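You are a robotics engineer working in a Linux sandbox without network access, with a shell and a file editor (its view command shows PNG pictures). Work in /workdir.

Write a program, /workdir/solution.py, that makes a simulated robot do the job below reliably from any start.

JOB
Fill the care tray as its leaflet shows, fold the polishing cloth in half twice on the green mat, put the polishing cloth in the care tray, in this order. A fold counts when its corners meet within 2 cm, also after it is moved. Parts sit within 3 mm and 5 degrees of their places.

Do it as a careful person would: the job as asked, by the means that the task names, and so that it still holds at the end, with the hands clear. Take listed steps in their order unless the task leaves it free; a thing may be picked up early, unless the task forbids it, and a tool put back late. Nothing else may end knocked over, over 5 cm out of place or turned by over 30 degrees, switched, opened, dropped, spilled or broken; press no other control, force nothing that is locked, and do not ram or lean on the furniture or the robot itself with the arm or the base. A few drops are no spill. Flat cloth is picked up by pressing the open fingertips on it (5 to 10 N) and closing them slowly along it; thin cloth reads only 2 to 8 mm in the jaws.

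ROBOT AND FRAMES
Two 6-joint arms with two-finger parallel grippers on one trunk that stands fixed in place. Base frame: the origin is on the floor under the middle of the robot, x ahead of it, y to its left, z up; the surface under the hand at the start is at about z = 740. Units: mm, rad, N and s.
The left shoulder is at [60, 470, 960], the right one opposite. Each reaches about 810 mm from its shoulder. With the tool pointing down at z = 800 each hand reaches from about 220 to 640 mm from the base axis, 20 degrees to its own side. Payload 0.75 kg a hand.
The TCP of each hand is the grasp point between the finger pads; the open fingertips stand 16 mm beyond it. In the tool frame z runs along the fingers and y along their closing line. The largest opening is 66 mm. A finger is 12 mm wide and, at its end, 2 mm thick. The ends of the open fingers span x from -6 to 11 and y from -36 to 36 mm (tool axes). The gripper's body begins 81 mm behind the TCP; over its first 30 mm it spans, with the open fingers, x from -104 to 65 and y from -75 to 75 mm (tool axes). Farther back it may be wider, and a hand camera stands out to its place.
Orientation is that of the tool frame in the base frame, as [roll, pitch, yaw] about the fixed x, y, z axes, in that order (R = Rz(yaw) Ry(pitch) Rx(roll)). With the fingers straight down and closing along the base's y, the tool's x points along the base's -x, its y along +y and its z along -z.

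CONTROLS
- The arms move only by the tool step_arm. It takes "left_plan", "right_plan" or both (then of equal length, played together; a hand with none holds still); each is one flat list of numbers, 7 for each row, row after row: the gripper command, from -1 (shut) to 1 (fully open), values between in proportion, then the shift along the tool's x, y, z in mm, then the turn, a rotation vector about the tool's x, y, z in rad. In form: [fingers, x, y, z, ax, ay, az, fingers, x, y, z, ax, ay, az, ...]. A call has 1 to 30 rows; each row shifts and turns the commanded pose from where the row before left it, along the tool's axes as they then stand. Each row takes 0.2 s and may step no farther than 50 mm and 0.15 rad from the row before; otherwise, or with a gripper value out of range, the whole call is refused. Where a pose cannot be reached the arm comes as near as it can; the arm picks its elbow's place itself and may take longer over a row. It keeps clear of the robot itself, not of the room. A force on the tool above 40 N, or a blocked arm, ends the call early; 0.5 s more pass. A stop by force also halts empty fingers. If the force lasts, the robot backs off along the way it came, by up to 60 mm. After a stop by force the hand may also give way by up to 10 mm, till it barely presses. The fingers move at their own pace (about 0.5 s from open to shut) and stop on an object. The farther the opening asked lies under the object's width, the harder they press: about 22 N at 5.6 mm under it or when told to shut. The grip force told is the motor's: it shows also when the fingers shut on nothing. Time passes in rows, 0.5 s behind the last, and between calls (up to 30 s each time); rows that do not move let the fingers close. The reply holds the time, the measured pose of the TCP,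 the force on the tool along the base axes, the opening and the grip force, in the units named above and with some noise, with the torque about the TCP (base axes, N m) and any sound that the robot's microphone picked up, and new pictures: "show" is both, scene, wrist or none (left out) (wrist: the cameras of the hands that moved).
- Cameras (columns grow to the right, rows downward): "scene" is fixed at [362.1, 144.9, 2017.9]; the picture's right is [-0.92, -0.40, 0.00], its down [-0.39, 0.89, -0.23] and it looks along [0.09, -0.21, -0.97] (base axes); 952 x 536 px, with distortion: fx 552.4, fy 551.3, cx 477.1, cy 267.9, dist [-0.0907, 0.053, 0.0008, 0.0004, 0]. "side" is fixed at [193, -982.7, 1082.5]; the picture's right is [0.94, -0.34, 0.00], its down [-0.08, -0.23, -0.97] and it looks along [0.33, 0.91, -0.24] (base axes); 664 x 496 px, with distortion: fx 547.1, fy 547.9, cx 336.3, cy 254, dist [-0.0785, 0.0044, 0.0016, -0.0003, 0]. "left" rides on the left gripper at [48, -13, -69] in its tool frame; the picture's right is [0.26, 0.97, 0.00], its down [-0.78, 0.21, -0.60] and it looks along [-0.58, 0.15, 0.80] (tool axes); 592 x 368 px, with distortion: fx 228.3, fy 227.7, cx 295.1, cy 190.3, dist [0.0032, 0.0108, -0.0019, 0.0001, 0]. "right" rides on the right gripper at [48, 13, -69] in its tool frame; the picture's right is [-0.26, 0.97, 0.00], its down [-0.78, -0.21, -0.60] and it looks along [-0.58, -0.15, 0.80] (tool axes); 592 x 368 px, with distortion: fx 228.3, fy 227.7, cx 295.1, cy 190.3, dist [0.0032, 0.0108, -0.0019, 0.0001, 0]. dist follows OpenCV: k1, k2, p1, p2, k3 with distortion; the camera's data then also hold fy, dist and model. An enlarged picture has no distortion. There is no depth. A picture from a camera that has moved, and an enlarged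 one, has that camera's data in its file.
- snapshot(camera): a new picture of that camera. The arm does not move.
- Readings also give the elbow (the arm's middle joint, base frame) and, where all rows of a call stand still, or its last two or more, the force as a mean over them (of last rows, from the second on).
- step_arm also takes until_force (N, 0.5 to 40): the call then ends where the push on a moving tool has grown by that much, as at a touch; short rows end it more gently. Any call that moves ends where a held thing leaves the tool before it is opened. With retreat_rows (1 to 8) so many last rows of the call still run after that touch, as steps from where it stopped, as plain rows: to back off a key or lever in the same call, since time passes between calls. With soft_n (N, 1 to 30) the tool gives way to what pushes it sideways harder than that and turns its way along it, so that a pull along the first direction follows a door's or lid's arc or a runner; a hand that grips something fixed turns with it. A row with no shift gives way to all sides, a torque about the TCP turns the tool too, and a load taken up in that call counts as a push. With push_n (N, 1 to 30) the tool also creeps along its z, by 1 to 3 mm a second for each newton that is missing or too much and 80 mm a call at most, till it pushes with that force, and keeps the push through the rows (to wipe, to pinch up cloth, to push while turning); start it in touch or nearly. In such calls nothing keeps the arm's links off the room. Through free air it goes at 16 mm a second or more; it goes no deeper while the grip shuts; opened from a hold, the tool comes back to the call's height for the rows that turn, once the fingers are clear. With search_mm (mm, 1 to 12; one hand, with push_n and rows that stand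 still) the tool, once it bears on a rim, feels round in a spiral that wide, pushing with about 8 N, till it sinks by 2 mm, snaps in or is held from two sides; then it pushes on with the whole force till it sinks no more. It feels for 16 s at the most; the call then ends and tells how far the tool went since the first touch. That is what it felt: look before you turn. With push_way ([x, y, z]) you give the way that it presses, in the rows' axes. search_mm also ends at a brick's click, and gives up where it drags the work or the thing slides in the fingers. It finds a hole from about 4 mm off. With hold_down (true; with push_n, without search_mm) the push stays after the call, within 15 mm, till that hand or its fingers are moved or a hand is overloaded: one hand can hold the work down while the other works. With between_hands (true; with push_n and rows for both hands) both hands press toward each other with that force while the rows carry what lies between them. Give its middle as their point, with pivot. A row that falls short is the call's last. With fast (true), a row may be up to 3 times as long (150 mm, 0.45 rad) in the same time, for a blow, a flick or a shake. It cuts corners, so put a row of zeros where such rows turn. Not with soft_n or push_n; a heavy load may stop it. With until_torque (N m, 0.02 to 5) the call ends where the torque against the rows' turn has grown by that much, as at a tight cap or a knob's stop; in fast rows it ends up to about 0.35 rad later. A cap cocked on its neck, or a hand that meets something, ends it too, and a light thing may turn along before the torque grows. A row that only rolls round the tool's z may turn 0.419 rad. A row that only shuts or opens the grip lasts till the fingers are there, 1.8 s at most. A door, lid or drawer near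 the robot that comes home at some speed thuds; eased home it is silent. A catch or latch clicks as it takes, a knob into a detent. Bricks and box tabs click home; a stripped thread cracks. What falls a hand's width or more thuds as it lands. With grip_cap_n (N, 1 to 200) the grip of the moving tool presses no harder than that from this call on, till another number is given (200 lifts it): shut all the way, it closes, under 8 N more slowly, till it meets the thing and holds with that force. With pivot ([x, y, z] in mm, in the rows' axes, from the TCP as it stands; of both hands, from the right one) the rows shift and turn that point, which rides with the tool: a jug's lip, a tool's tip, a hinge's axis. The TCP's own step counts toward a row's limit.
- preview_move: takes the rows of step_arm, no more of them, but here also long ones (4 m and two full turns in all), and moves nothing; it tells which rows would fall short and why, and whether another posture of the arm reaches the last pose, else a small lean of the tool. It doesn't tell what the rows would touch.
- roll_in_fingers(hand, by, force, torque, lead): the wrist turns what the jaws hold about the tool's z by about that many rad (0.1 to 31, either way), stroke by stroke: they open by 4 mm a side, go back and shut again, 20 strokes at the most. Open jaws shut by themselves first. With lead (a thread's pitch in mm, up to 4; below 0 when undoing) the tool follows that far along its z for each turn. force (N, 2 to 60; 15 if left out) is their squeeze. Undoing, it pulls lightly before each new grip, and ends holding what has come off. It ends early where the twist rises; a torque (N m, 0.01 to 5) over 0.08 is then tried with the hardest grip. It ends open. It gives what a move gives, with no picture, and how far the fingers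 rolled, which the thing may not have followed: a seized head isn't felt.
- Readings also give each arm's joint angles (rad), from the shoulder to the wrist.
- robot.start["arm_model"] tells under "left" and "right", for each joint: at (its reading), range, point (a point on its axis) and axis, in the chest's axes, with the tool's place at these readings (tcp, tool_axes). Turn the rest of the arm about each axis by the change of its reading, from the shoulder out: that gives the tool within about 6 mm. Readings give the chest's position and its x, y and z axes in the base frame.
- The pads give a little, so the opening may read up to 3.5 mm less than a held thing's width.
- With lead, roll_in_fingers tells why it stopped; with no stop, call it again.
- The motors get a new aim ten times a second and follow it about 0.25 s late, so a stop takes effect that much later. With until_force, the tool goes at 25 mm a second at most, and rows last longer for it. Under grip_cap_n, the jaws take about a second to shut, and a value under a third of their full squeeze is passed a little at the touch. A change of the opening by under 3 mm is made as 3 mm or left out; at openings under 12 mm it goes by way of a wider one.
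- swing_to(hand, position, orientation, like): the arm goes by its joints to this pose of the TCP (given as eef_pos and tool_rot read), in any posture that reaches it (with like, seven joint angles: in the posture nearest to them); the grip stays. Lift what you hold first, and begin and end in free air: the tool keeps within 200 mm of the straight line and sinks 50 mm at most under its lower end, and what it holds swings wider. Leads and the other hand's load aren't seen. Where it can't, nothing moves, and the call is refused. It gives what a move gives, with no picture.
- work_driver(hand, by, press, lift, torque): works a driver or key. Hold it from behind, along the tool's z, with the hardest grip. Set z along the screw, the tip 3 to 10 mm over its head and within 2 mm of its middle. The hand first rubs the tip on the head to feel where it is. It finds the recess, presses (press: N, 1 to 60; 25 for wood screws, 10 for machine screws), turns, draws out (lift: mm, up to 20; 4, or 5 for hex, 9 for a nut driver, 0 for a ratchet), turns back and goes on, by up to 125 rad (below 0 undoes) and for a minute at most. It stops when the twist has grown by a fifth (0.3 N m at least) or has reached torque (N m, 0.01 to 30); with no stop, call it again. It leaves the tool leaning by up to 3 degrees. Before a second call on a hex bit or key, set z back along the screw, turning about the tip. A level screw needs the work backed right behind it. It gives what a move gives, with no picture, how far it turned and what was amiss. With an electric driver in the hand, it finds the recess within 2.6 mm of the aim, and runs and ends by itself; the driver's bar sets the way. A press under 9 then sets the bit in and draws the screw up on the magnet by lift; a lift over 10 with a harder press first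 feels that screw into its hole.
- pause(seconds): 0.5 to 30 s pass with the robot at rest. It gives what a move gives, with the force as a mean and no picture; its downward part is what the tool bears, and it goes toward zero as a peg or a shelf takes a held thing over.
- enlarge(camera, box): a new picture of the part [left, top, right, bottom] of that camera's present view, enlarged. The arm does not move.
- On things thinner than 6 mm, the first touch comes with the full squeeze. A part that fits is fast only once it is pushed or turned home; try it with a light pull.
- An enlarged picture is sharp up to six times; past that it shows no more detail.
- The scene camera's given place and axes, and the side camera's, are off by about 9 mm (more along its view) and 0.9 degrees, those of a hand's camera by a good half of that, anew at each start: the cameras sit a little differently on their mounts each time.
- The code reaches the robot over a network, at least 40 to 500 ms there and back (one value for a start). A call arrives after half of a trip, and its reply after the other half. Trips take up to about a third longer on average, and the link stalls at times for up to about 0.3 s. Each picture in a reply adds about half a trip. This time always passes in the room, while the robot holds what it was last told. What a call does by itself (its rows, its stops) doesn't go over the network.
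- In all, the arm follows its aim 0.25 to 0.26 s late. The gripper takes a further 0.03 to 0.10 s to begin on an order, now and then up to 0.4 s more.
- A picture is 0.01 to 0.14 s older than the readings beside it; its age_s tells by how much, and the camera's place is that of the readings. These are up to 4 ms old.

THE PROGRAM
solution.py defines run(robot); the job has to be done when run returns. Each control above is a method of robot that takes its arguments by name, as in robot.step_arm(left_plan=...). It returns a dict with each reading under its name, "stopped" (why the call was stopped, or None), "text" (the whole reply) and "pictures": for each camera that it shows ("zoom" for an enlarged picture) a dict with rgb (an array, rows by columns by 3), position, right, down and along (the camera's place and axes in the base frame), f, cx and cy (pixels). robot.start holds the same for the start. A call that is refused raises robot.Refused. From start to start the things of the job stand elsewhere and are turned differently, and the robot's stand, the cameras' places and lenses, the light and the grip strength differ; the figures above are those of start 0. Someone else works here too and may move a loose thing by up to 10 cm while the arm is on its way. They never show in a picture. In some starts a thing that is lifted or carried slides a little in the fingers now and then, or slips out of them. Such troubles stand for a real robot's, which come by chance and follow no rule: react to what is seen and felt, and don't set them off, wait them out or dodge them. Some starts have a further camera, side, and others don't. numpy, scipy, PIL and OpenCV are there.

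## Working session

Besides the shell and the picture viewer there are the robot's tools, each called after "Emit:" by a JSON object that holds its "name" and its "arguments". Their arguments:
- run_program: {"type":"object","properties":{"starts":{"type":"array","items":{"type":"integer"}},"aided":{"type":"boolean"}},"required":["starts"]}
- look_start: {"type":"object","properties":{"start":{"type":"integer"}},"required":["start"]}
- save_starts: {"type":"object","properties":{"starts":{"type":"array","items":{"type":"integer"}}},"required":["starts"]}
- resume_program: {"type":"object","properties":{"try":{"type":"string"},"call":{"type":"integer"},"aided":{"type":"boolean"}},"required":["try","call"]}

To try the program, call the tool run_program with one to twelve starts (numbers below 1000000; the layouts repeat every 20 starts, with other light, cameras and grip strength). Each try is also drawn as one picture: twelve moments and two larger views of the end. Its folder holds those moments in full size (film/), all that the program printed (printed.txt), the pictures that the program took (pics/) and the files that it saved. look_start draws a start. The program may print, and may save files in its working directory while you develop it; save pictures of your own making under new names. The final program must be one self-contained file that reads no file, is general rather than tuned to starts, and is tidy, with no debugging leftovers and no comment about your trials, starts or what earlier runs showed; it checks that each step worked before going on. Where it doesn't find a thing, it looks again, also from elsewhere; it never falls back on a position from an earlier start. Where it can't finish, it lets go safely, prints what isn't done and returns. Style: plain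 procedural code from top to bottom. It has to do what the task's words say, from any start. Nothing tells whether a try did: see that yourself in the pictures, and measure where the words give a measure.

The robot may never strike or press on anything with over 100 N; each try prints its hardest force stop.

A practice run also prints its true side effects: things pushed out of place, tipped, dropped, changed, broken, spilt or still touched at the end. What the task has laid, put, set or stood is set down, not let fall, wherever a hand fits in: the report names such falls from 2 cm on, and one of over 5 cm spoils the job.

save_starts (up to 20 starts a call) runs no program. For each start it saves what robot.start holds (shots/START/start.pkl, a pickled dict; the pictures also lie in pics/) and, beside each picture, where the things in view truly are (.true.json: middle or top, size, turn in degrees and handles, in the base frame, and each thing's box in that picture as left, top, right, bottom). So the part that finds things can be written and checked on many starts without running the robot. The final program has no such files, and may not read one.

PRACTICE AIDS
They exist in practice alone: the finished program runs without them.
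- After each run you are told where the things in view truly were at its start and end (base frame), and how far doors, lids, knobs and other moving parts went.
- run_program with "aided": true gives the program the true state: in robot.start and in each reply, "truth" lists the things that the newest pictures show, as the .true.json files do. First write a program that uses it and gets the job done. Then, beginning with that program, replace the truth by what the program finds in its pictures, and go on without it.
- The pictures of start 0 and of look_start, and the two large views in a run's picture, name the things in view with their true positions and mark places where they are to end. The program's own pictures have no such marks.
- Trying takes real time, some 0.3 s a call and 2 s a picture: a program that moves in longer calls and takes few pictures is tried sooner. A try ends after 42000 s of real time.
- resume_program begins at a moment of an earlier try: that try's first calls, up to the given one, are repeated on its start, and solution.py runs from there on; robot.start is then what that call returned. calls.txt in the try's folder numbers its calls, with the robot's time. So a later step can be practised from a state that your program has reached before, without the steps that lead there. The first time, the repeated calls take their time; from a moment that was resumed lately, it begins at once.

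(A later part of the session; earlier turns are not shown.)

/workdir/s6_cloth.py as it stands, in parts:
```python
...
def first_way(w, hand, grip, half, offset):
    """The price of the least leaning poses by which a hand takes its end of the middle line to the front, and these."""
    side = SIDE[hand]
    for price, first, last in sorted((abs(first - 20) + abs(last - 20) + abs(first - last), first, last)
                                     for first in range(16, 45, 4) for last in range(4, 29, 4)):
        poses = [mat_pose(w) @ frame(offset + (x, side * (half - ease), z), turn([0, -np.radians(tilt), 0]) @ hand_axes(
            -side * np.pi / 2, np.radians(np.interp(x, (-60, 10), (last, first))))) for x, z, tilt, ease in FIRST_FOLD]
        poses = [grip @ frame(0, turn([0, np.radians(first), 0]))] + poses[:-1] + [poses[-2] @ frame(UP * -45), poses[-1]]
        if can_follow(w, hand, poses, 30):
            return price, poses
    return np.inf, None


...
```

```bash
cd /workdir && cat s2_eye.py s3_survey.py
```

```text
# ---------------------------------------------------------------- cameras

def make_view(picture, name):
    """A picture with its lens, in log colours. Its pose has the axes right, down and along."""
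    axes = squared_up(np.array([picture["right"], picture["down"], picture["along"]]).T)
    rgb = np.ascontiguousarray(picture["rgb"][:, :, :3])
    log = np.log(cv2.GaussianBlur(rgb.astype(np.float32), (0, 0), 0.7) + 12)
    red, green, blue = np.moveaxis(log, -1, 0)
    return SimpleNamespace(
        name=name, told=frame(picture["position"], axes), pose=None, joints=None,
        focal=np.array([picture["f"], picture.get("fy", picture["f"])]), centre=np.array([picture["cx"], picture["cy"]]),
        dist=np.array(picture.get("dist", np.zeros(5)), float), rgb=rgb, hidden=np.zeros(rgb.shape[:2], bool),
        log=log, likeness={}, tint=np.stack([0.6 * green, red - green, blue - green], -1))


def project(view, points):
    local = (np.asarray(points, float) - view.pose[:3, 3]) @ view.pose[:3, :3]
    x, y = np.moveaxis(local[..., :2] / np.maximum(local[..., 2:], 1e-3), -1, 0)
    k1, k2, p1, p2, k3 = view.dist
    r = np.minimum(x * x + y * y, 4)
    stretch = 1 + r * (k1 + r * (k2 + r * k3))
    bent = [x * stretch + 2 * p1 * x * y + p2 * (r + 2 * x * x), y * stretch + 2 * p2 * x * y + p1 * (r + 2 * y * y)]
    return np.stack(bent, -1) * view.focal + view.centre


def sample(image, pixels):
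    """The image's values at these pixels; NaN outside it."""
    flat = np.clip(pixels, -9, 9999).astype(np.float32).reshape(-1, 2)
    padded = np.resize(flat, (len(flat) // 1000 + 1, 1000, 2))
    values = cv2.remap(image.astype(np.float32, copy=False), padded, None, cv2.INTER_LINEAR,
                       borderMode=cv2.BORDER_CONSTANT, borderValue=(np.nan,) * 4)
    return values.reshape((-1,) + image.shape[2:])[:len(flat)].reshape(pixels.shape[:-1] + image.shape[2:])


def hide(view, points, margin=2):
    """Mark the pixels that a convex body with these corners covers."""
    local = (points - view.pose[:3, 3]) @ view.pose[:3, :3]
    near, far = points[local[:, 2] < 5], points[local[:, 2] >= 5]
    if len(far) < 3:
        return
    share = (local[local[:, 2] >= 5, 2] - 5)[:, None] / (local[local[:, 2] >= 5, 2][:, None] - local[local[:, 2] < 5, 2])
    cut = (far[:, None] + share[..., None] * (near - far[:, None])).reshape(-1, 3)
    outline = cv2.convexHull(np.clip(project(view, np.vstack([far, cut])), -2e4, 2e4).round().astype(np.int32))
    mask = cv2.fillConvexPoly(np.zeros(view.hidden.shape, np.uint8), outline, 1)
    view.hidden |= cv2.dilate(mask, np.ones((2 * margin + 1,) * 2, np.uint8)) > 0


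def finger_blocks(gap):
    """The corners of the convex pieces of both fingers, in the tip frame."""
    levels = [(0, -5, 5, 0, 2), (-43, -22, 15, 4.5, 23), (-52, -26, 21, 5, 27), (-64, -30, 24, 6, 27), (-97, -25, 15, 8, 27)]
    rings = [np.array([(x, gap / 2 + y, z) for x in level[:2] for y in level[2:]]) for z, *level in levels]
    return [np.vstack(pair) * [1, side, 1] for side in (1, -1) for pair in zip(rings, rings[1:])]


def place_view(w, view):
    if view.name == "scene":
        view.pose = nudged(view.told, w.state[SCENE])
    else:
        view.pose = true_pose(w, view.name, view.joints) @ w.arms[view.name].lens


def loosen(w, hand, kept):
    """Keep only this share of the arm's passing error, which the model of its joints leaves out."""
    slack = np.arange(UNKNOWNS)[ARM[hand]][18:]
    w.state[slack] *= kept
    w.spread[slack] *= kept
    w.spread[:, slack] *= kept
    w.spread[slack, slack] += (1 - kept ** 2) * SLACK_SPREAD ** 2


def look(w, name, around=None):
    """A new picture from that camera; enlarged on the points `around`, if given."""
    if around is None:
        view = make_view(call(w, "snapshot", camera=name)["pictures"][name], name)
    else:
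        whole = w.lenses[name]
        whole.joints = None
        place_view(w, whole)
        pixels, size = project(whole, around), np.array(whole.rgb.shape[1::-1])
        half = size / 2 * np.clip((np.ptp(pixels, axis=0) / size).max(), 1 / 6, 0.9)
        middle = np.clip((pixels.min(0) + pixels.max(0)) / 2, half, size - half)
        box = [float(value) for value in np.r_[middle - half, middle + half]]
        view = make_view(call(w, "enlarge", camera=name, box=box)["pictures"]["zoom"], name)
    if name == "scene":
        place_view(w, view)
        return view
    arm, view.joints = w.arms[name], read_joints(w, name)
    pose = chain(arm, view.joints)[0]
    if arm.last_look is not None:
        travel = difference(pose, arm.last_look)
        loosen(w, name, np.exp(-np.linalg.norm(travel[:3]) / 150 - np.linalg.norm(travel[3:]) - 0.01))
    arm.last_look = pose
    place_view(w, view)
    for block in finger_blocks(w.reading[name + "_finger_gap"]):
        hide(view, carry(view.pose @ np.linalg.inv(arm.lens), block), int(2 + view.focal[0] / 200))
    return view


# ---------------------------------------------------------------- edges
# An outline is an array of rows: a point on an edge, the way along the edge, the way inward.

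def straight(start, end, inward, count):
    start, end = np.array(start, float), np.array(end, float)
    points = start + (end - start) * ((np.arange(count) + 1) / (count + 1))[:, None]
    return np.stack(np.broadcast_arrays(points, unit(end - start), np.array(inward, float)), 1)


def oblong(middle, half, count):
    corners = np.array(middle, float) + np.array([(1, 1, 0), (-1, 1, 0), (-1, -1, 0), (1, -1, 0)]) * [*half, 0]
    return np.vstack([straight(a, b, np.cross(UP, unit(b - a)), count) for a, b in zip(corners, np.roll(corners, -1, 0))])


def ring(middle, radius, count):
    outward = np.array([heading(angle) for angle in np.arange(count) * 2 * np.pi / count])
    return np.stack([middle + radius * outward, np.cross(UP, outward), -outward], 1)


def carry_outline(pose, outline):
    return outline @ pose[:3, :3].T + np.array([1, 0, 0])[:, None] * pose[:3, 3]


def find_edges(view, shade, outline, reach, least):
    """Search across an outline for the largest rise of `shade` toward its inside.

    A shade of several channels is searched for the largest change. Returns the pixels found,
    the normals there, and which rows were found and which could be seen at all."""
    points = outline[:, 0]
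    pixels = project(view, points)
    along = unit(project(view, points + 0.1 * outline[:, 1]) - pixels)
    normals = along[:, ::-1] * [-1, 1]
    normals *= np.sign(((project(view, points + 0.1 * outline[:, 2]) - pixels) * normals).sum(1))[:, None]
    width = 4 + int(min(reach, 16) / 4)
    offsets = np.arange(-int(2 * reach) - width, int(2 * reach) + width + 1) / 2
    line = pixels[:, None] + offsets[:, None] * normals[:, None]
    masked = np.where(view.hidden.reshape(view.hidden.shape + (1,) * (shade.ndim - 2)), np.float32(np.nan), shade)
    profile = sum(sample(masked, line + k * along[:, None]) for k in (-1, 0, 1)) / 3
    taps = np.arange(-width, width + 1)
    kernel = taps * np.exp(-2.0 * (taps / width) ** 2)
    rise = np.lib.stride_tricks.sliding_window_view(profile, len(kernel), axis=1) @ (kernel / kernel[taps > 0].sum())
    rise = np.nan_to_num(np.linalg.norm(rise, axis=2) if rise.ndim == 3 else rise, nan=-9)
    rows, best = np.arange(len(points)), np.clip(rise.argmax(1), 1, rise.shape[1] - 2)
    before, peak, after = (rise[rows, best + k] for k in (-1, 0, 1))
    visible = (rise[:, rise.shape[1] // 2] > -9) & ((points - view.pose[:3, 3]) @ view.pose[:3, 2] > 20)
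    found = (peak > least) & (peak >= np.maximum(before, after)) & (np.minimum(before, after) > -9)
    across = offsets[best + width] + 0.25 * (before - after) / np.minimum(before - 2 * peak + after, -1e-9) * found
    return pixels + across[:, None] * normals, normals, found, visible


def edge_slopes(view, points, normals):
    """How many pixels an edge moves across itself for each mm that its point moves."""
    pixels = project(view, points)
    return np.stack([((project(view, points + 0.1 * axis) - pixels) * normals).sum(1) for axis in np.eye(3)], 1) * 10


def twist_slopes(slopes, points, origin):
    return np.hstack([slopes, np.cross(points - origin, slopes)])


def robust_step(slopes, misses, scale, stiffness, offset):
    """One Gauss-Newton step that gives little weight to large misses, and the new stiffness."""
    weights = 1 / (1 + (misses / scale) ** 2) ** 2 / max(scale, 0.8) ** 2
    stiffer = stiffness + slopes.T @ (slopes * weights[:, None])
    return np.linalg.solve(stiffer, slopes.T @ (weights * misses) - stiffness @ offset), stiffer


def reaches(first):
    """Search widths in pixels, shrinking from the first one."""
    return [first * 0.6 ** k for k in range(12) if first * 0.6 ** k > 3] + [3, 2]


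# ---------------------------------------------------------------- calibration on mat and tray

def bench_z(w):
    return w.state[2]


def mat_pose(w):
    return frame(w.state[:3], turn(UP * w.state[3]))


def tray_pose(w):
    return frame([*w.state[4:6], bench_z(w)], turn(UP * w.state[6]))


def hole_pose(w, name):
    """The pose of that part when it sits in its hole."""
    return tray_pose(w) @ frame((*PARTS[name]["hole"], INSERT_TOP - HOLE_DEPTH))


def hole_outline(name):
    part = PARTS[name]
    middle = np.array([*part["hole"], INSERT_TOP])
    if "box" in part:
        return oblong(middle, np.add(part["box"], CLEARANCE), 6)
    return ring(middle, part["width"] / 2 + CLEARANCE, 12 + round(part["width"] / 2))


def rim_outline(eye):
    """Where the tray's red walls end, for a camera at `eye` in the tray's frame."""
    foot, top = (oblong(UP * height, TRAY_HALF, 30) for height in (0, TRAY_TOP))
    inner = oblong(UP * TRAY_TOP, np.subtract(TRAY_HALF, TRAY_WALL), 30) * [[1], [1], [-1]]
    facing = ((eye - top[:, 0]) * top[:, 2]).sum(1) < 0
    return np.vstack([foot[facing], inner[facing], top[~facing]])


def landmark_edges(w, view, kind, reach):
    """The found edges of the mat, the tray's rim or its empty holes: points, pixels, normals, number in sight."""
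    red, green, blue = np.moveaxis(view.log, -1, 0)
    if kind == "mat":
        outline = carry_outline(mat_pose(w), oblong(UP * MAT_TOP, MAT_HALF, 60))
        outline = outline[unit(view.pose[:3, 3] - outline[:, 0])[:, 2] > 0.42]
        shade = np.where(red - blue > 0.25, np.float32(np.nan), green - 0.3 * red - 0.7 * blue)
    elif kind == "rim":
        outline = carry_outline(tray_pose(w), rim_outline(carry(np.linalg.inv(tray_pose(w)), view.pose[:3, 3])))
        shade = red - green
    else:
        outline = carry_outline(tray_pose(w), np.vstack([hole_outline(name) for name in PARTS if name not in w.seated]))
        shade = -(red + green) / 2
    pixels, normals, found, visible = find_edges(view, shade, outline, reach, 0.05)
    return outline[found, 0], pixels[found], normals[found], visible.sum()


def calibrate(w, view, kinds, reach):
    """Refine the unknowns on one picture. Keeps them as they were if its edges do not fit."""
    before, stiffness = w.state.copy(), np.linalg.inv(w.spread)
    for width in reaches(reach):
        edges = [landmark_edges(w, view, kind, width) for kind in kinds]
        local = [carry(np.linalg.inv(mat_pose(w) if kind == "mat" else tray_pose(w)), found[0])
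                 for kind, found in zip(kinds, edges)]
        for scale in (width, width / 2, width / 3):
            rows, misses = [], []
            for kind, own, (_, pixels, normals, _) in zip(kinds, local, edges):
                pose = mat_pose(w) if kind == "mat" else tray_pose(w)
                points = carry(pose, own)
                slopes, row = edge_slopes(view, points, normals), np.zeros((len(points), UNKNOWNS))
                row[:, [0, 1, 2, 3] if kind == "mat" else [4, 5, 2, 6]] = \
                    twist_slopes(slopes, points, pose[:3, 3])[:, [0, 1, 2, 5]]
                if view.name == "scene":
                    row[:, SCENE] = -twist_slopes(slopes, points, view.pose[:3, 3])
                else:
                    tip = (view.pose @ np.linalg.inv(w.arms[view.name].lens))[:3, 3]
                    row[:, ARM[view.name]] = -twist_slopes(slopes, points, tip) @ error_twists(w, view.name, view.joints)
                rows.append(row)
                misses.append(((pixels - project(view, points)) * normals).sum(1))
            misses = np.concatenate(misses)
            step, stiffer = robust_step(np.vstack(rows), misses, scale, stiffness, w.state - before)
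            w.state = w.state + step
            place_view(w, view)
    good, visible = (np.abs(misses) < (1.6 if "rim" in kinds else 0.9)).sum(), sum(found[3] for found in edges)
    if good < 12 or good < 0.5 * visible:
        w.state = before
        place_view(w, view)
        return False
    w.spread = np.linalg.inv(stiffer)
    w.parts.update({name: hole_pose(w, name) for name in w.seated})
    return True


def find_lens(w, hand):
    """Find where the hand's camera sits from the open fingertips, seen against a bright ground."""
    arm, outline = w.arms[hand], []
    for side in (1, -1):
        y = w.reading[hand + "_finger_gap"] / 2
        outline += [straight((5, y * side, 0), (-5, y * side, 0), (0, 0.3 * side, -1), 14),
                    straight((5, (y + 1.8) * side, 0), (7.6, (y + 7.6) * side, -13), (-1, 0, 0), 14),
                    straight((-5, y * side, 0), (-9.8, (y + 1.4) * side, -13), (0, side, 0), 14)]
    outline, told = np.vstack(outline), arm.lens
    view = look(w, hand, carry(true_pose(w, hand), [(x, y, 0) for x in (-22, 22) for y in (-50, 50)]))
    view.hidden[:] = False
    view.pose = told
    shade = np.exp(view.log[..., 0]) / -255
    shifts = np.mgrid[-12:13:1.5, -12:13:1.5, -12:13:1.5].reshape(3, -1).T
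    inward = unit(np.cross(outline[:, 0] - told[:3, 3], outline[:, 1]))
    inward *= 1.2 * np.sign((inward * outline[:, 2]).sum(1))[:, None]
    contrast = np.nan_to_num(sample(shade, project(view, outline[:, 0] + inward - shifts[:, None]))
                             - sample(shade, project(view, outline[:, 0] - inward - shifts[:, None])))
    view.pose = shifted(told, shifts[np.minimum(contrast, 0.3).sum(1).argmax()])
    stiffness = np.diag(1 / np.r_[[5.0] * 3, np.radians([0.35] * 3)] ** 2)
    for width in reaches(9):
        pixels, normals, found, _ = find_edges(view, shade, outline, width, 0.08)
        points, pixels, normals = outline[found, 0], pixels[found], normals[found]
        for scale in (width, width / 2):
            misses = ((pixels - project(view, points)) * normals).sum(1)
            slopes = -twist_slopes(edge_slopes(view, points, normals), points, view.pose[:3, 3])
            view.pose = nudged(view.pose, robust_step(slopes, misses, scale, stiffness, difference(view.pose, told))[0])
    if (np.abs(misses) < 1).sum() < 0.7 * len(outline):
        return False
    arm.lens = view.pose
    return True


# ---------------------------------------------------------------- finding the bench

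def begin(robot):
    """Everything that the program knows: the arms, the cameras, and the unknowns with their spread."""
    start = robot.start
    w = SimpleNamespace(robot=robot, reading=start, arms={hand: make_arm(start, hand) for hand in HANDS},
                        lenses={name: make_view(start["pictures"][name], name) for name in ("scene",) + HANDS},
                        state=np.zeros(UNKNOWNS), seated=[], parts={}, casts={}, misses=[])
    arm_spread = np.r_[np.radians([1.2, 1.0, 1.0, 2.0, 2.0, 2.0, 0.4, 0.4, 0.4]), [1.5] * 6, np.radians([0.5] * 3), SLACK_SPREAD]
    w.spread = np.diag(np.r_[40, 40, 2, 0.1, 40, 40, 0.1, [8] * 3, np.radians([0.8] * 3), arm_spread, arm_spread] ** 2)
    w.state[2] = BENCH_Z
    for hand in HANDS:
        w.arms[hand].lens = np.linalg.inv(read_pose(w, hand)) @ w.lenses[hand].told
    return w


def ground_grid(middle, half, step, height):
    """Points of a level grid: rows run along x, columns along y."""
    xs, ys = (np.arange(-half[k], half[k] + step / 2, step) + middle[k] for k in (0, 1))
    return np.stack(np.broadcast_arrays(xs[:, None], ys[None], float(height)), -1)


def colours_at(view, points):
    """Log colours at these points; NaN where they are hidden or out of the picture."""
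    return sample(np.where(view.hidden[..., None], np.float32(np.nan), view.log), project(view, points))


def is_yellow(colours):
    red, green, blue = np.moveaxis(colours, -1, 0)
    return (green - blue > 0.42) & (np.abs(red - green - 0.1) < 0.2) & (green - blue > 2.2 * (red - green))


def largest_patch(mask):
    labels, count = ndimage.label(mask)
    return labels == 1 + np.bincount(labels.ravel())[1:].argmax() if count else mask


def find_mat(w, view):
    grid = ground_grid((500, 0), (400, 700), 4, bench_z(w))
    colours = colours_at(view, grid)
    red, green, blue = np.moveaxis(ndimage.uniform_filter(np.nan_to_num(colours), (3, 3, 1)), -1, 0)
    patch = 2 * green - red - blue > 0.17
    patch = largest_patch(ndimage.binary_opening(ndimage.binary_closing(patch, iterations=2), iterations=5))
    if patch.sum() * 16 < 2.8 * np.prod(MAT_HALF):
        return False
    middle, _, angle = cv2.minAreaRect(grid[patch][:, :2].astype(np.float32))
    w.state[[0, 1, 3]] = *middle, wrap(np.radians(angle), np.pi / 2)
    found = calibrate(w, view, ["mat"], 8)
    learn_cast(w, view)
    return found


def find_tray(w, view):
    """Match the tray's red rim, tan insert and white bay."""
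    step, best = 4, (0, None, None)
    grid = ground_grid((480, -250), (450, 650), step, bench_z(w) + INSERT_TOP)
    red, green, blue = np.moveaxis(np.nan_to_num(colours_at(view, grid)), -1, 0)
    seen = np.stack([red - green > 0.24, (red - blue > 0.25) & (red - green < 0.27) & (green - blue < 0.55),
                     (np.abs(red - blue) < 0.22) & (green > np.median(green[green > 0]) + 0.5)], -1).astype(np.float32)
    local = ground_grid((0, 0), (200, 200), step, 0)
    for yaw in np.radians(np.arange(-180, 180, 5)):
        x, y, _ = np.moveaxis(local @ turn(UP * yaw), -1, 0)
        inset = np.minimum(TRAY_HALF[0] - np.abs(x), TRAY_HALF[1] - np.abs(y))
        zones = np.stack([(inset > -3) & (inset < 9), (inset > 9) & (x < -50), (inset > 14) & (x > -40)], -1)
        match = cv2.matchTemplate(seen, (zones / zones.sum((0, 1))).astype(np.float32), cv2.TM_CCORR)
        if match.max() > best[0]:
            best = match.max(), np.add(np.unravel_index(match.argmax(), match.shape), len(local) // 2), yaw
    if best[0] < 1.7:
        return False
    w.state[4:7] = *grid[tuple(best[1])][:2], best[2]
    w.spread[TRAY], w.spread[:, TRAY] = 0, 0
    return follow_tray(w, 8.0)


def follow_tray(w, doubt=3.0):
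    """Fit the tray's rim in an enlarged picture, allowing for a shift of about that many mm."""
    w.spread[TRAY, TRAY] += np.diag([doubt, doubt, doubt / 130]) ** 2
    view = look(w, "scene", carry(tray_pose(w), oblong(UP * TRAY_TOP, np.add(TRAY_HALF, 25), 2)[:, 0]))
    return calibrate(w, view, ["rim"], (doubt + 3) * pixels_per_mm(view, tray_pose(w)[:3, 3]))


def go_high(w, hand, goal, height=170.0, stride=40.0):
    """Go to a pose by way of free air above the things on the bench."""
    here, level = true_pose(w, hand), bench_z(w) + height
    path = [shifted(pose, UP * (level - pose[2, 3])) for pose in (here, goal) if pose[2, 3] < level - 5]
    return glide(w, {hand: path + [goal]}, stride)


def calibrate_arm(w, hand):
    """Look at the fingertips over the cloth, then at the mat and tray from several postures."""
    side, arm = SIDE[hand], w.arms[hand]

    def over_mat(x, y, height, yaw, lean, side_lean=0):
        axes = hand_axes(*np.radians([-side * yaw, lean, side * side_lean]))
        return frame(carry(mat_pose(w), (x, side * y, height)), axes)

    for x, y, lean in [(-80, 40, 12), (-60, 60, 22), (-110, 20, 25), (-90, 80, 30), (-100, 0, 35)]:
        if within_reach(w, hand, over_mat(x, y, 90, 35, lean)):
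            go_high(w, hand, over_mat(x, y, 90, 35, lean))
            if find_lens(w, hand):
                break
    else:
        raise Stuck(f"the {hand} fingertips could not be made out")
    postures = [(-170, 90, 150, 0, 0), (-140, 40, 110, 50, 15), (-170, 110, 210, -20, 10, 10), (-110, 200, 150, 80, 0),
                (-190, 260, 170, 25, -5, -10), (-60, 300, 160, 120, -5), (-40, 200, 170, 35, 22), (-200, 330, 150, 55, 8),
                (-150, 230, 150, -15, 0), (-10, 330, 190, 75, 5, -15)]
    fitted = 0
    for posture in postures:
        if within_reach(w, hand, over_mat(*posture)):
            go_high(w, hand, over_mat(*posture), 140)
            kinds = ["mat", "holes"] if hand == "right" and fitted >= 2 else ["mat"]
            view = look(w, hand)
            fitted += calibrate(w, view, kinds, [36, 14, 8, 5][min(fitted, 3)])
            if fitted == 2:
                learn_cast(w, view)
    if fitted < 4:
        raise Stuck(f"the {hand} camera could not make out the mat")


def survey(w):
    glide(w, {hand: [park_pose(w, hand)] for hand in HANDS}, 45, {hand: OPEN for hand in HANDS})
    for finder, thing in ((find_mat, "green mat"), (find_tray, "care tray")):
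        for attempt in range(4):
            if finder(w, look(w, "scene")):
                break
            aside = np.array([-40.0, 40.0, 20.0]) * (attempt + 1)
            glide(w, {hand: [shifted(park_pose(w, hand), aside * [1, SIDE[hand], 1])] for hand in HANDS})
        else:
            raise Stuck(f"the {thing} was not found")
    for hand in HANDS:
        calibrate_arm(w, hand)
        go_high(w, hand, park_pose(w, hand))
```

```bash
cd /workdir && cat q1.py devhook.py d21.py nn.sh zz.sh last.sh
```

```text
def run(robot):
    w = begin(robot)
    survey(w); _fake(w); _save(w, 'survey')
    fold_first(w); _save(w, 'fold1')
    fold_second(w); _save(w, 'fold2')
    stow_cloth(w)
    _snap(w, 'scene', carry(tray_pose(w), oblong((56, 0, 20), (110, 110), 2)[:, 0]))


# ================================================================ development only
import pickle as _pickle, time as _time, traceback as _tb
np.set_printoptions(precision=2, suppress=True, linewidth=170)
import builtins as _b
def note(*a): _b.print(*a, file=open('notes.txt', 'a'))
class _Logger:
    def __init__(s, robot):
        s._r = robot; s.start = robot.start; s.Refused = robot.Refused; s.log = [('start', {}, s._pack(robot.start))]
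    def _pack(s, r):
        d = dict(r); d['pictures'] = {}
        for c, p in (r.get('pictures') or {}).items():
            p = dict(p); p['png'] = cv2.imencode('.png', p.pop('rgb')[:, :, ::-1], [cv2.IMWRITE_PNG_COMPRESSION, 1])[1]; d['pictures'][c] = p
        return d
    def __getattr__(s, name):
        def f(**kw):
            r = getattr(s._r, name)(**kw)
            if r.get('stopped') and 'as was asked' not in r['stopped']: note('   !!', len(s.log), r['stopped'][:110])
            s.log.append((name, kw, s._pack(r))); return r
        return f
def _truth(r): return {t['name'].replace('touch up ', '').replace('filler ', '') + ('_top' if 'top' in t else ''): t for t in r.get('truth', [])}
_run = run
def run(robot):
    if getattr(robot, 'replaying', False) is True: return _run(robot)
    lg = _Logger(robot); t = _time.process_time()
    try: _run(lg)
    except Exception: _tb.print_exc()
    finally:
        _pickle.dump(lg.log, open('log.pkl', 'wb')); print('cpu', round(_time.process_time() - t, 1))
def _save(w, name):
    d = dict(vars(w)); n = len(w.robot.log) - 1 + getattr(w, 'calls0', 0); d.pop('robot'); d.pop('reading'); d['calls0'] = n
    _pickle.dump(d, open(f'ckpt_{name}.pkl', 'wb')); note('checkpoint', name, 'after call', n)
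def _load(robot, run, name):
    import glob
    w = SimpleNamespace(**_pickle.load(open(glob.glob(f'/workdir/runs/{run}/ckpt_{name}.pkl')[0], 'rb')))
    w.robot, w.reading = robot, robot.start
    for a in w.arms.values(): vars(a).setdefault('holds', None); vars(a).setdefault('held', None); vars(a).setdefault('load', 0.0)
    vars(w).setdefault('casts', {}); vars(w).setdefault('misses', [])
    return w
def _snap(w, cam='scene', around=None):
    if around is None: return call(w, 'snapshot', camera=cam)
    v = make_view(w.sidepic, cam) if cam == 'side' else w.lenses[cam]
    v.pose = v.told
    px = project(v, around); size = np.array(v.rgb.shape[1::-1]); half = size / 2 * np.clip((np.ptp(px, axis=0) / size).max(), 1 / 6, 0.9)
    mid = np.clip((px.min(0) + px.max(0)) / 2, half, size - half)
    return call(w, 'enlarge', camera=cam, box=[float(x) for x in np.r_[mid - half, mid + half]])
def _state(w, hands=HANDS):
    return ' '.join(f"{h[0]}: p{true_pose(w, h)[:3, 3].round(1)} F{np.array(w.reading[h + '_force'])} gap {w.reading[h + '_finger_gap']} {w.reading[h + '_finger_force']}" for h in hands)
def _mine(w, r, p):
    m = _truth(r).get('green mat_top'); w.true_mat = m['top'] if m else w.true_mat
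    return carry(mat_pose(w), np.array(p, float) - w.true_mat + [0, 0, 2])
def _corners(w, tag=''):
    r = _snap(w, 'scene', carry(mat_pose(w), oblong((0, -100, 0), (200, 330), 2)[:, 0])); c = _truth(r).get('polishing cloth')
    if c is None: note(tag, 'cloth not seen'); return None
    C = _mine(w, r, c['own_corners']); w.hull = _mine(w, r, c['corners']); note(tag, C.round().astype(int).tolist(), 'hull', w.hull[:, :2].round().astype(int).tolist(), c['top_z'], c['lies_open']); return C
def _side(w):
    if w.sidepic is not None: _snap(w, 'side', carry(mat_pose(w), oblong((0, -100, 50), (200, 200), 2)[:, 0]))

def _last_truth(w):
    for _, _, r in w.robot.log[::-1]:
        if r.get('pictures'): return r
def _judge(w, tag, snap=False):
    if 'truth' not in w.robot.start: return
    if snap: _snap(w, 'scene', carry(mat_pose(w), oblong((0, 0, 0), (200, 220), 2)[:, 0]))
    r = _last_truth(w); c = _truth(r).get('polishing cloth')
    if c is None: note(tag, 'cloth not seen'); return
    C = _mine(w, r, c['own_corners']); d = lambda a, b: (C[a] - C[b]).round().astype(int).tolist(); n = lambda a, b: round(float(np.linalg.norm(C[a] - C[b])))
    if tag == 'FOLD1': note(tag, 'gaps', n(0, 3), n(1, 2), d(0, 3), d(1, 2), 'top', c['top_z'])
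    else: note(tag, 'worst', max(n(a, b) for a in range(4) for b in range(a)), 'from FR: NR', d(1, 2), 'NL', d(0, 2), 'FL', d(3, 2), 'top', c['top_z'])
    if tag == 'BAY': note('   hull in bay', (carry(np.linalg.inv(tray_pose(w)), _mine(w, r, c['corners']))[:, :2] - BAY_MIDDLE).round().tolist())
def _hang(w):
    if 'truth' not in w.robot.start: return
    r = _snap(w, 'scene', carry(mat_pose(w), oblong((0, 0, 80), (200, 220), 2)[:, 0])); c = _truth(r).get('polishing cloth')
    if c is None: return
    C = _mine(w, r, c['own_corners']); note('   HANG near, far', [round(true_pose(w, h)[2, 3] - C[k, 2]) for h, k in (('left', 0), ('left', 3), ('right', 1), ('right', 2))])
def _fake(w):
    w.seated = list(PARTS); w.parts = {n: hole_pose(w, n) for n in PARTS}
    for _, _, r in w.robot.log:
        m = _truth(r).get('green mat_top')
        if m: w.true_mat = m['top']

def _film(w, hand):
    if not getattr(w, 'film', False): return
    p = true_pose(w, hand)[:3, 3]; note('   film', _state(w, [hand]))
    _snap(w, 'side', np.array([p + (x, y, z) for x in (-110, 110) for y in (-60, 60) for z in (-90, 50)])); _judge(w, '   now')
def _sidepic(w):
    import json
    d = json.load(open('/workdir/runs/033_start12/pics/000_side.json')); L = _pickle.load(open('/workdir/runs/033_start12/log.pkl', 'rb'))
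    p = dict(L[0][2]['pictures']['side']); p['rgb'] = cv2.imdecode(p['png'], 1); w.sidepic = p; w.film = True

def _start_no():
    import os
    return int(os.getcwd().split('start')[-1].split('_')[0])
def _own(w):
    r = _snap(w, 'scene', carry(mat_pose(w), oblong((-60, 0, 0), (140, 200), 2)[:, 0])); c = _truth(r).get('polishing cloth')
    return _mine(w, r, c['own_corners'])

def _close(w, hand):
    if getattr(w, 'close', False): look(w, hand, carry(true_pose(w, hand), [(x, y, 0) for x in (-25, 25) for y in (-45, 45)]))

_PEEKS = []
def _peek(w, hand, edge, inward, v):
    _PEEKS.append((edge, inward, v.pose, v.focal, v.centre, v.rgb, v.hidden, w.casts[hand])); _pickle.dump(_PEEKS, open('peeks.pkl', 'wb'))
import pickle,glob,numpy as np,time
np.set_printoptions(precision=2,suppress=True,linewidth=200)
src=''.join(open(f).read() for f in sorted(glob.glob('s[0-8]_*.py'))); exec(src)
out=[]
note=lambda *a:out.append(f"{a[1][:2].round()} {a[2]} {a[3]}")
w=SimpleNamespace(**pickle.load(open('runs/063_start8/ckpt_survey.pkl','rb')))
print(np.abs(hand_axes(.3)@turn([0,.2,0])-hand_axes(.3,.2)).max(), np.abs(hand_axes(.3)@turn([0,-.2,0])-hand_axes(.3,.2)).max())
for mx,my,dy in [(520,-115,0),(470,-115,-30),(520,-65,0),(470,-65,36),(520,-15,-30),(470,-15,0),(420,-15,0),(470,35,0),(520,35,40),(420,35,0),(470,85,0),(520,85,40)]:
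    w.state[[0,1,3]]=mx,my,0; w.state[4:7]=mx,my-305,0; w.parts={n:hole_pose(w,n) for n in PARTS}; w.parts['stand']=frame((mx+30,my+275,740))
    C=carry(mat_pose(w),np.array([(-147,123,3.6),(-130,-154,3.6),(156,-122,3.6),(141,133,3.6)])+(0,dy,0)); out.clear(); t=time.time()
    try: ways=plan_first_fold(w,C); r=((ways['left'][5]+ways['right'][5])[1,3]/2-my).round()
    except Stuck: r='STUCK'
    print(mx,my,r,round(time.time()-t,1),' | '.join(out))
#!/bin/bash
# notes of the newest run (all its starts), filtered by an optional pattern
cd /workdir; n=$(ls runs | tail -1 | cut -d_ -f1); for d in runs/${2:-$n}_*; do echo "== $d"; grep -E "${1:-.}" $d/notes.txt | cut -c1-190; grep -E "Error|Stuck|Setback|not done" $d/printed.txt | cut -c1-160; done
#!/bin/bash
# montage of the zooms of the given cameras (comma list) of the newest run: zz.sh cams cols height [run]
cd /workdir; d=${4:-$(ls -d runs/* | tail -1)}; python3 - "$d" "$1" "${2:-4}" "${3:-220}" <<'PY'
import sys,pickle,cv2
from montage import montage
L=pickle.load(open(sys.argv[1]+'/log.pkl','rb')); H=int(sys.argv[4])
ims=[cv2.imdecode(list(r['pictures'].values())[0]['png'],1) for n,kw,r in L if n=='enlarge' and kw['camera'] in sys.argv[2].split(',')][-16:]
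ims=[cv2.resize(im,None,fx=H/im.shape[0],fy=H/im.shape[0],interpolation=cv2.INTER_AREA) for im in ims]
W=min(im.shape[1] for im in ims); ims=[im[:,(im.shape[1]-W)//2:][:,:W] for im in ims]
montage(ims,int(sys.argv[3]),'v/a.png')
PY
#!/bin/bash
# montage of the last N pictures of the newest run
cd /workdir; d=$(ls -d runs/* | tail -1); python3 - "$d" "${1:-12}" "${2:-3}" <<'PY'
import sys,glob,cv2
from montage import montage
fs=[f for f in sorted(glob.glob(sys.argv[1]+'/pics/*.png'),key=lambda f:int(f.split('/')[-1].split('_')[0])) if '/000_' not in f][-int(sys.argv[2]):]
import numpy as np
ims=[]
for f in fs:
    im=cv2.imread(f); s=min(520/im.shape[1],350/im.shape[0]); ims.append(cv2.resize(im,None,fx=s,fy=s,interpolation=cv2.INTER_AREA))
montage(ims,int(sys.argv[3]),'v/a.png')
PY
```

```bash
cd /workdir && sed -i 's/grip @ frame(0, turn(\[0, np.radians(first), 0\]))/grip @ frame(0, turn([0, -np.radians(first), 0]))/' s6_cloth.py && python3 d21.py
```

```text
0.39733866159012243 0.0
520 -115 -10.0 1.0 [0 0] 12.0 [32, 24] | [  0 -10] 6.0 [32, 24]
470 -115 STUCK 1.1 [23. 10.] 6.0 [8, inf] | [23. 20.] 12.0 [8, inf]
520 -65 0.0 0.9 [0 0] 38.0 [0, 16] | [  0 -10] 30.0 [8, 24]
470 -65 STUCK 1.2 [23. 10.] 12.0 [0, inf] | [23. 20.] 12.0 [0, inf]
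520 -15 0.0 0.6 [0 0] 6.0 [8, 16] | [  0 -10] 6.0 [8, 16]
470 -15 10.0 0.5 [23. 10.] 0.0 [8, 8] | [23. 20.] 0.0 [8, 8]
420 -15 STUCK 1.2 [73. 10.] 0.0 [8, inf] | [73.  0.] 0.0 [8, inf]
470 35 STUCK 1.1 [23. 10.] 0.0 [inf, 8] | [23. 20.] 0.0 [inf, 8]
520 35 0.0 0.7 [0 0] 0.0 [16, 16] | [  0 -10] 0.0 [16, 16]
420 35 STUCK 1.9 [73. 10.] 0.0 [inf, inf] | [73.  0.] 0.0 [inf, inf]
470 85 STUCK 1.1 [23. 10.] 0.0 [inf, 8] | [23. 20.] 0.0 [inf, 16]
520 85 0.0 0.9 [0 0] 0.0 [24, 40] | [  0 -10] 0.0 [24, 40]
```

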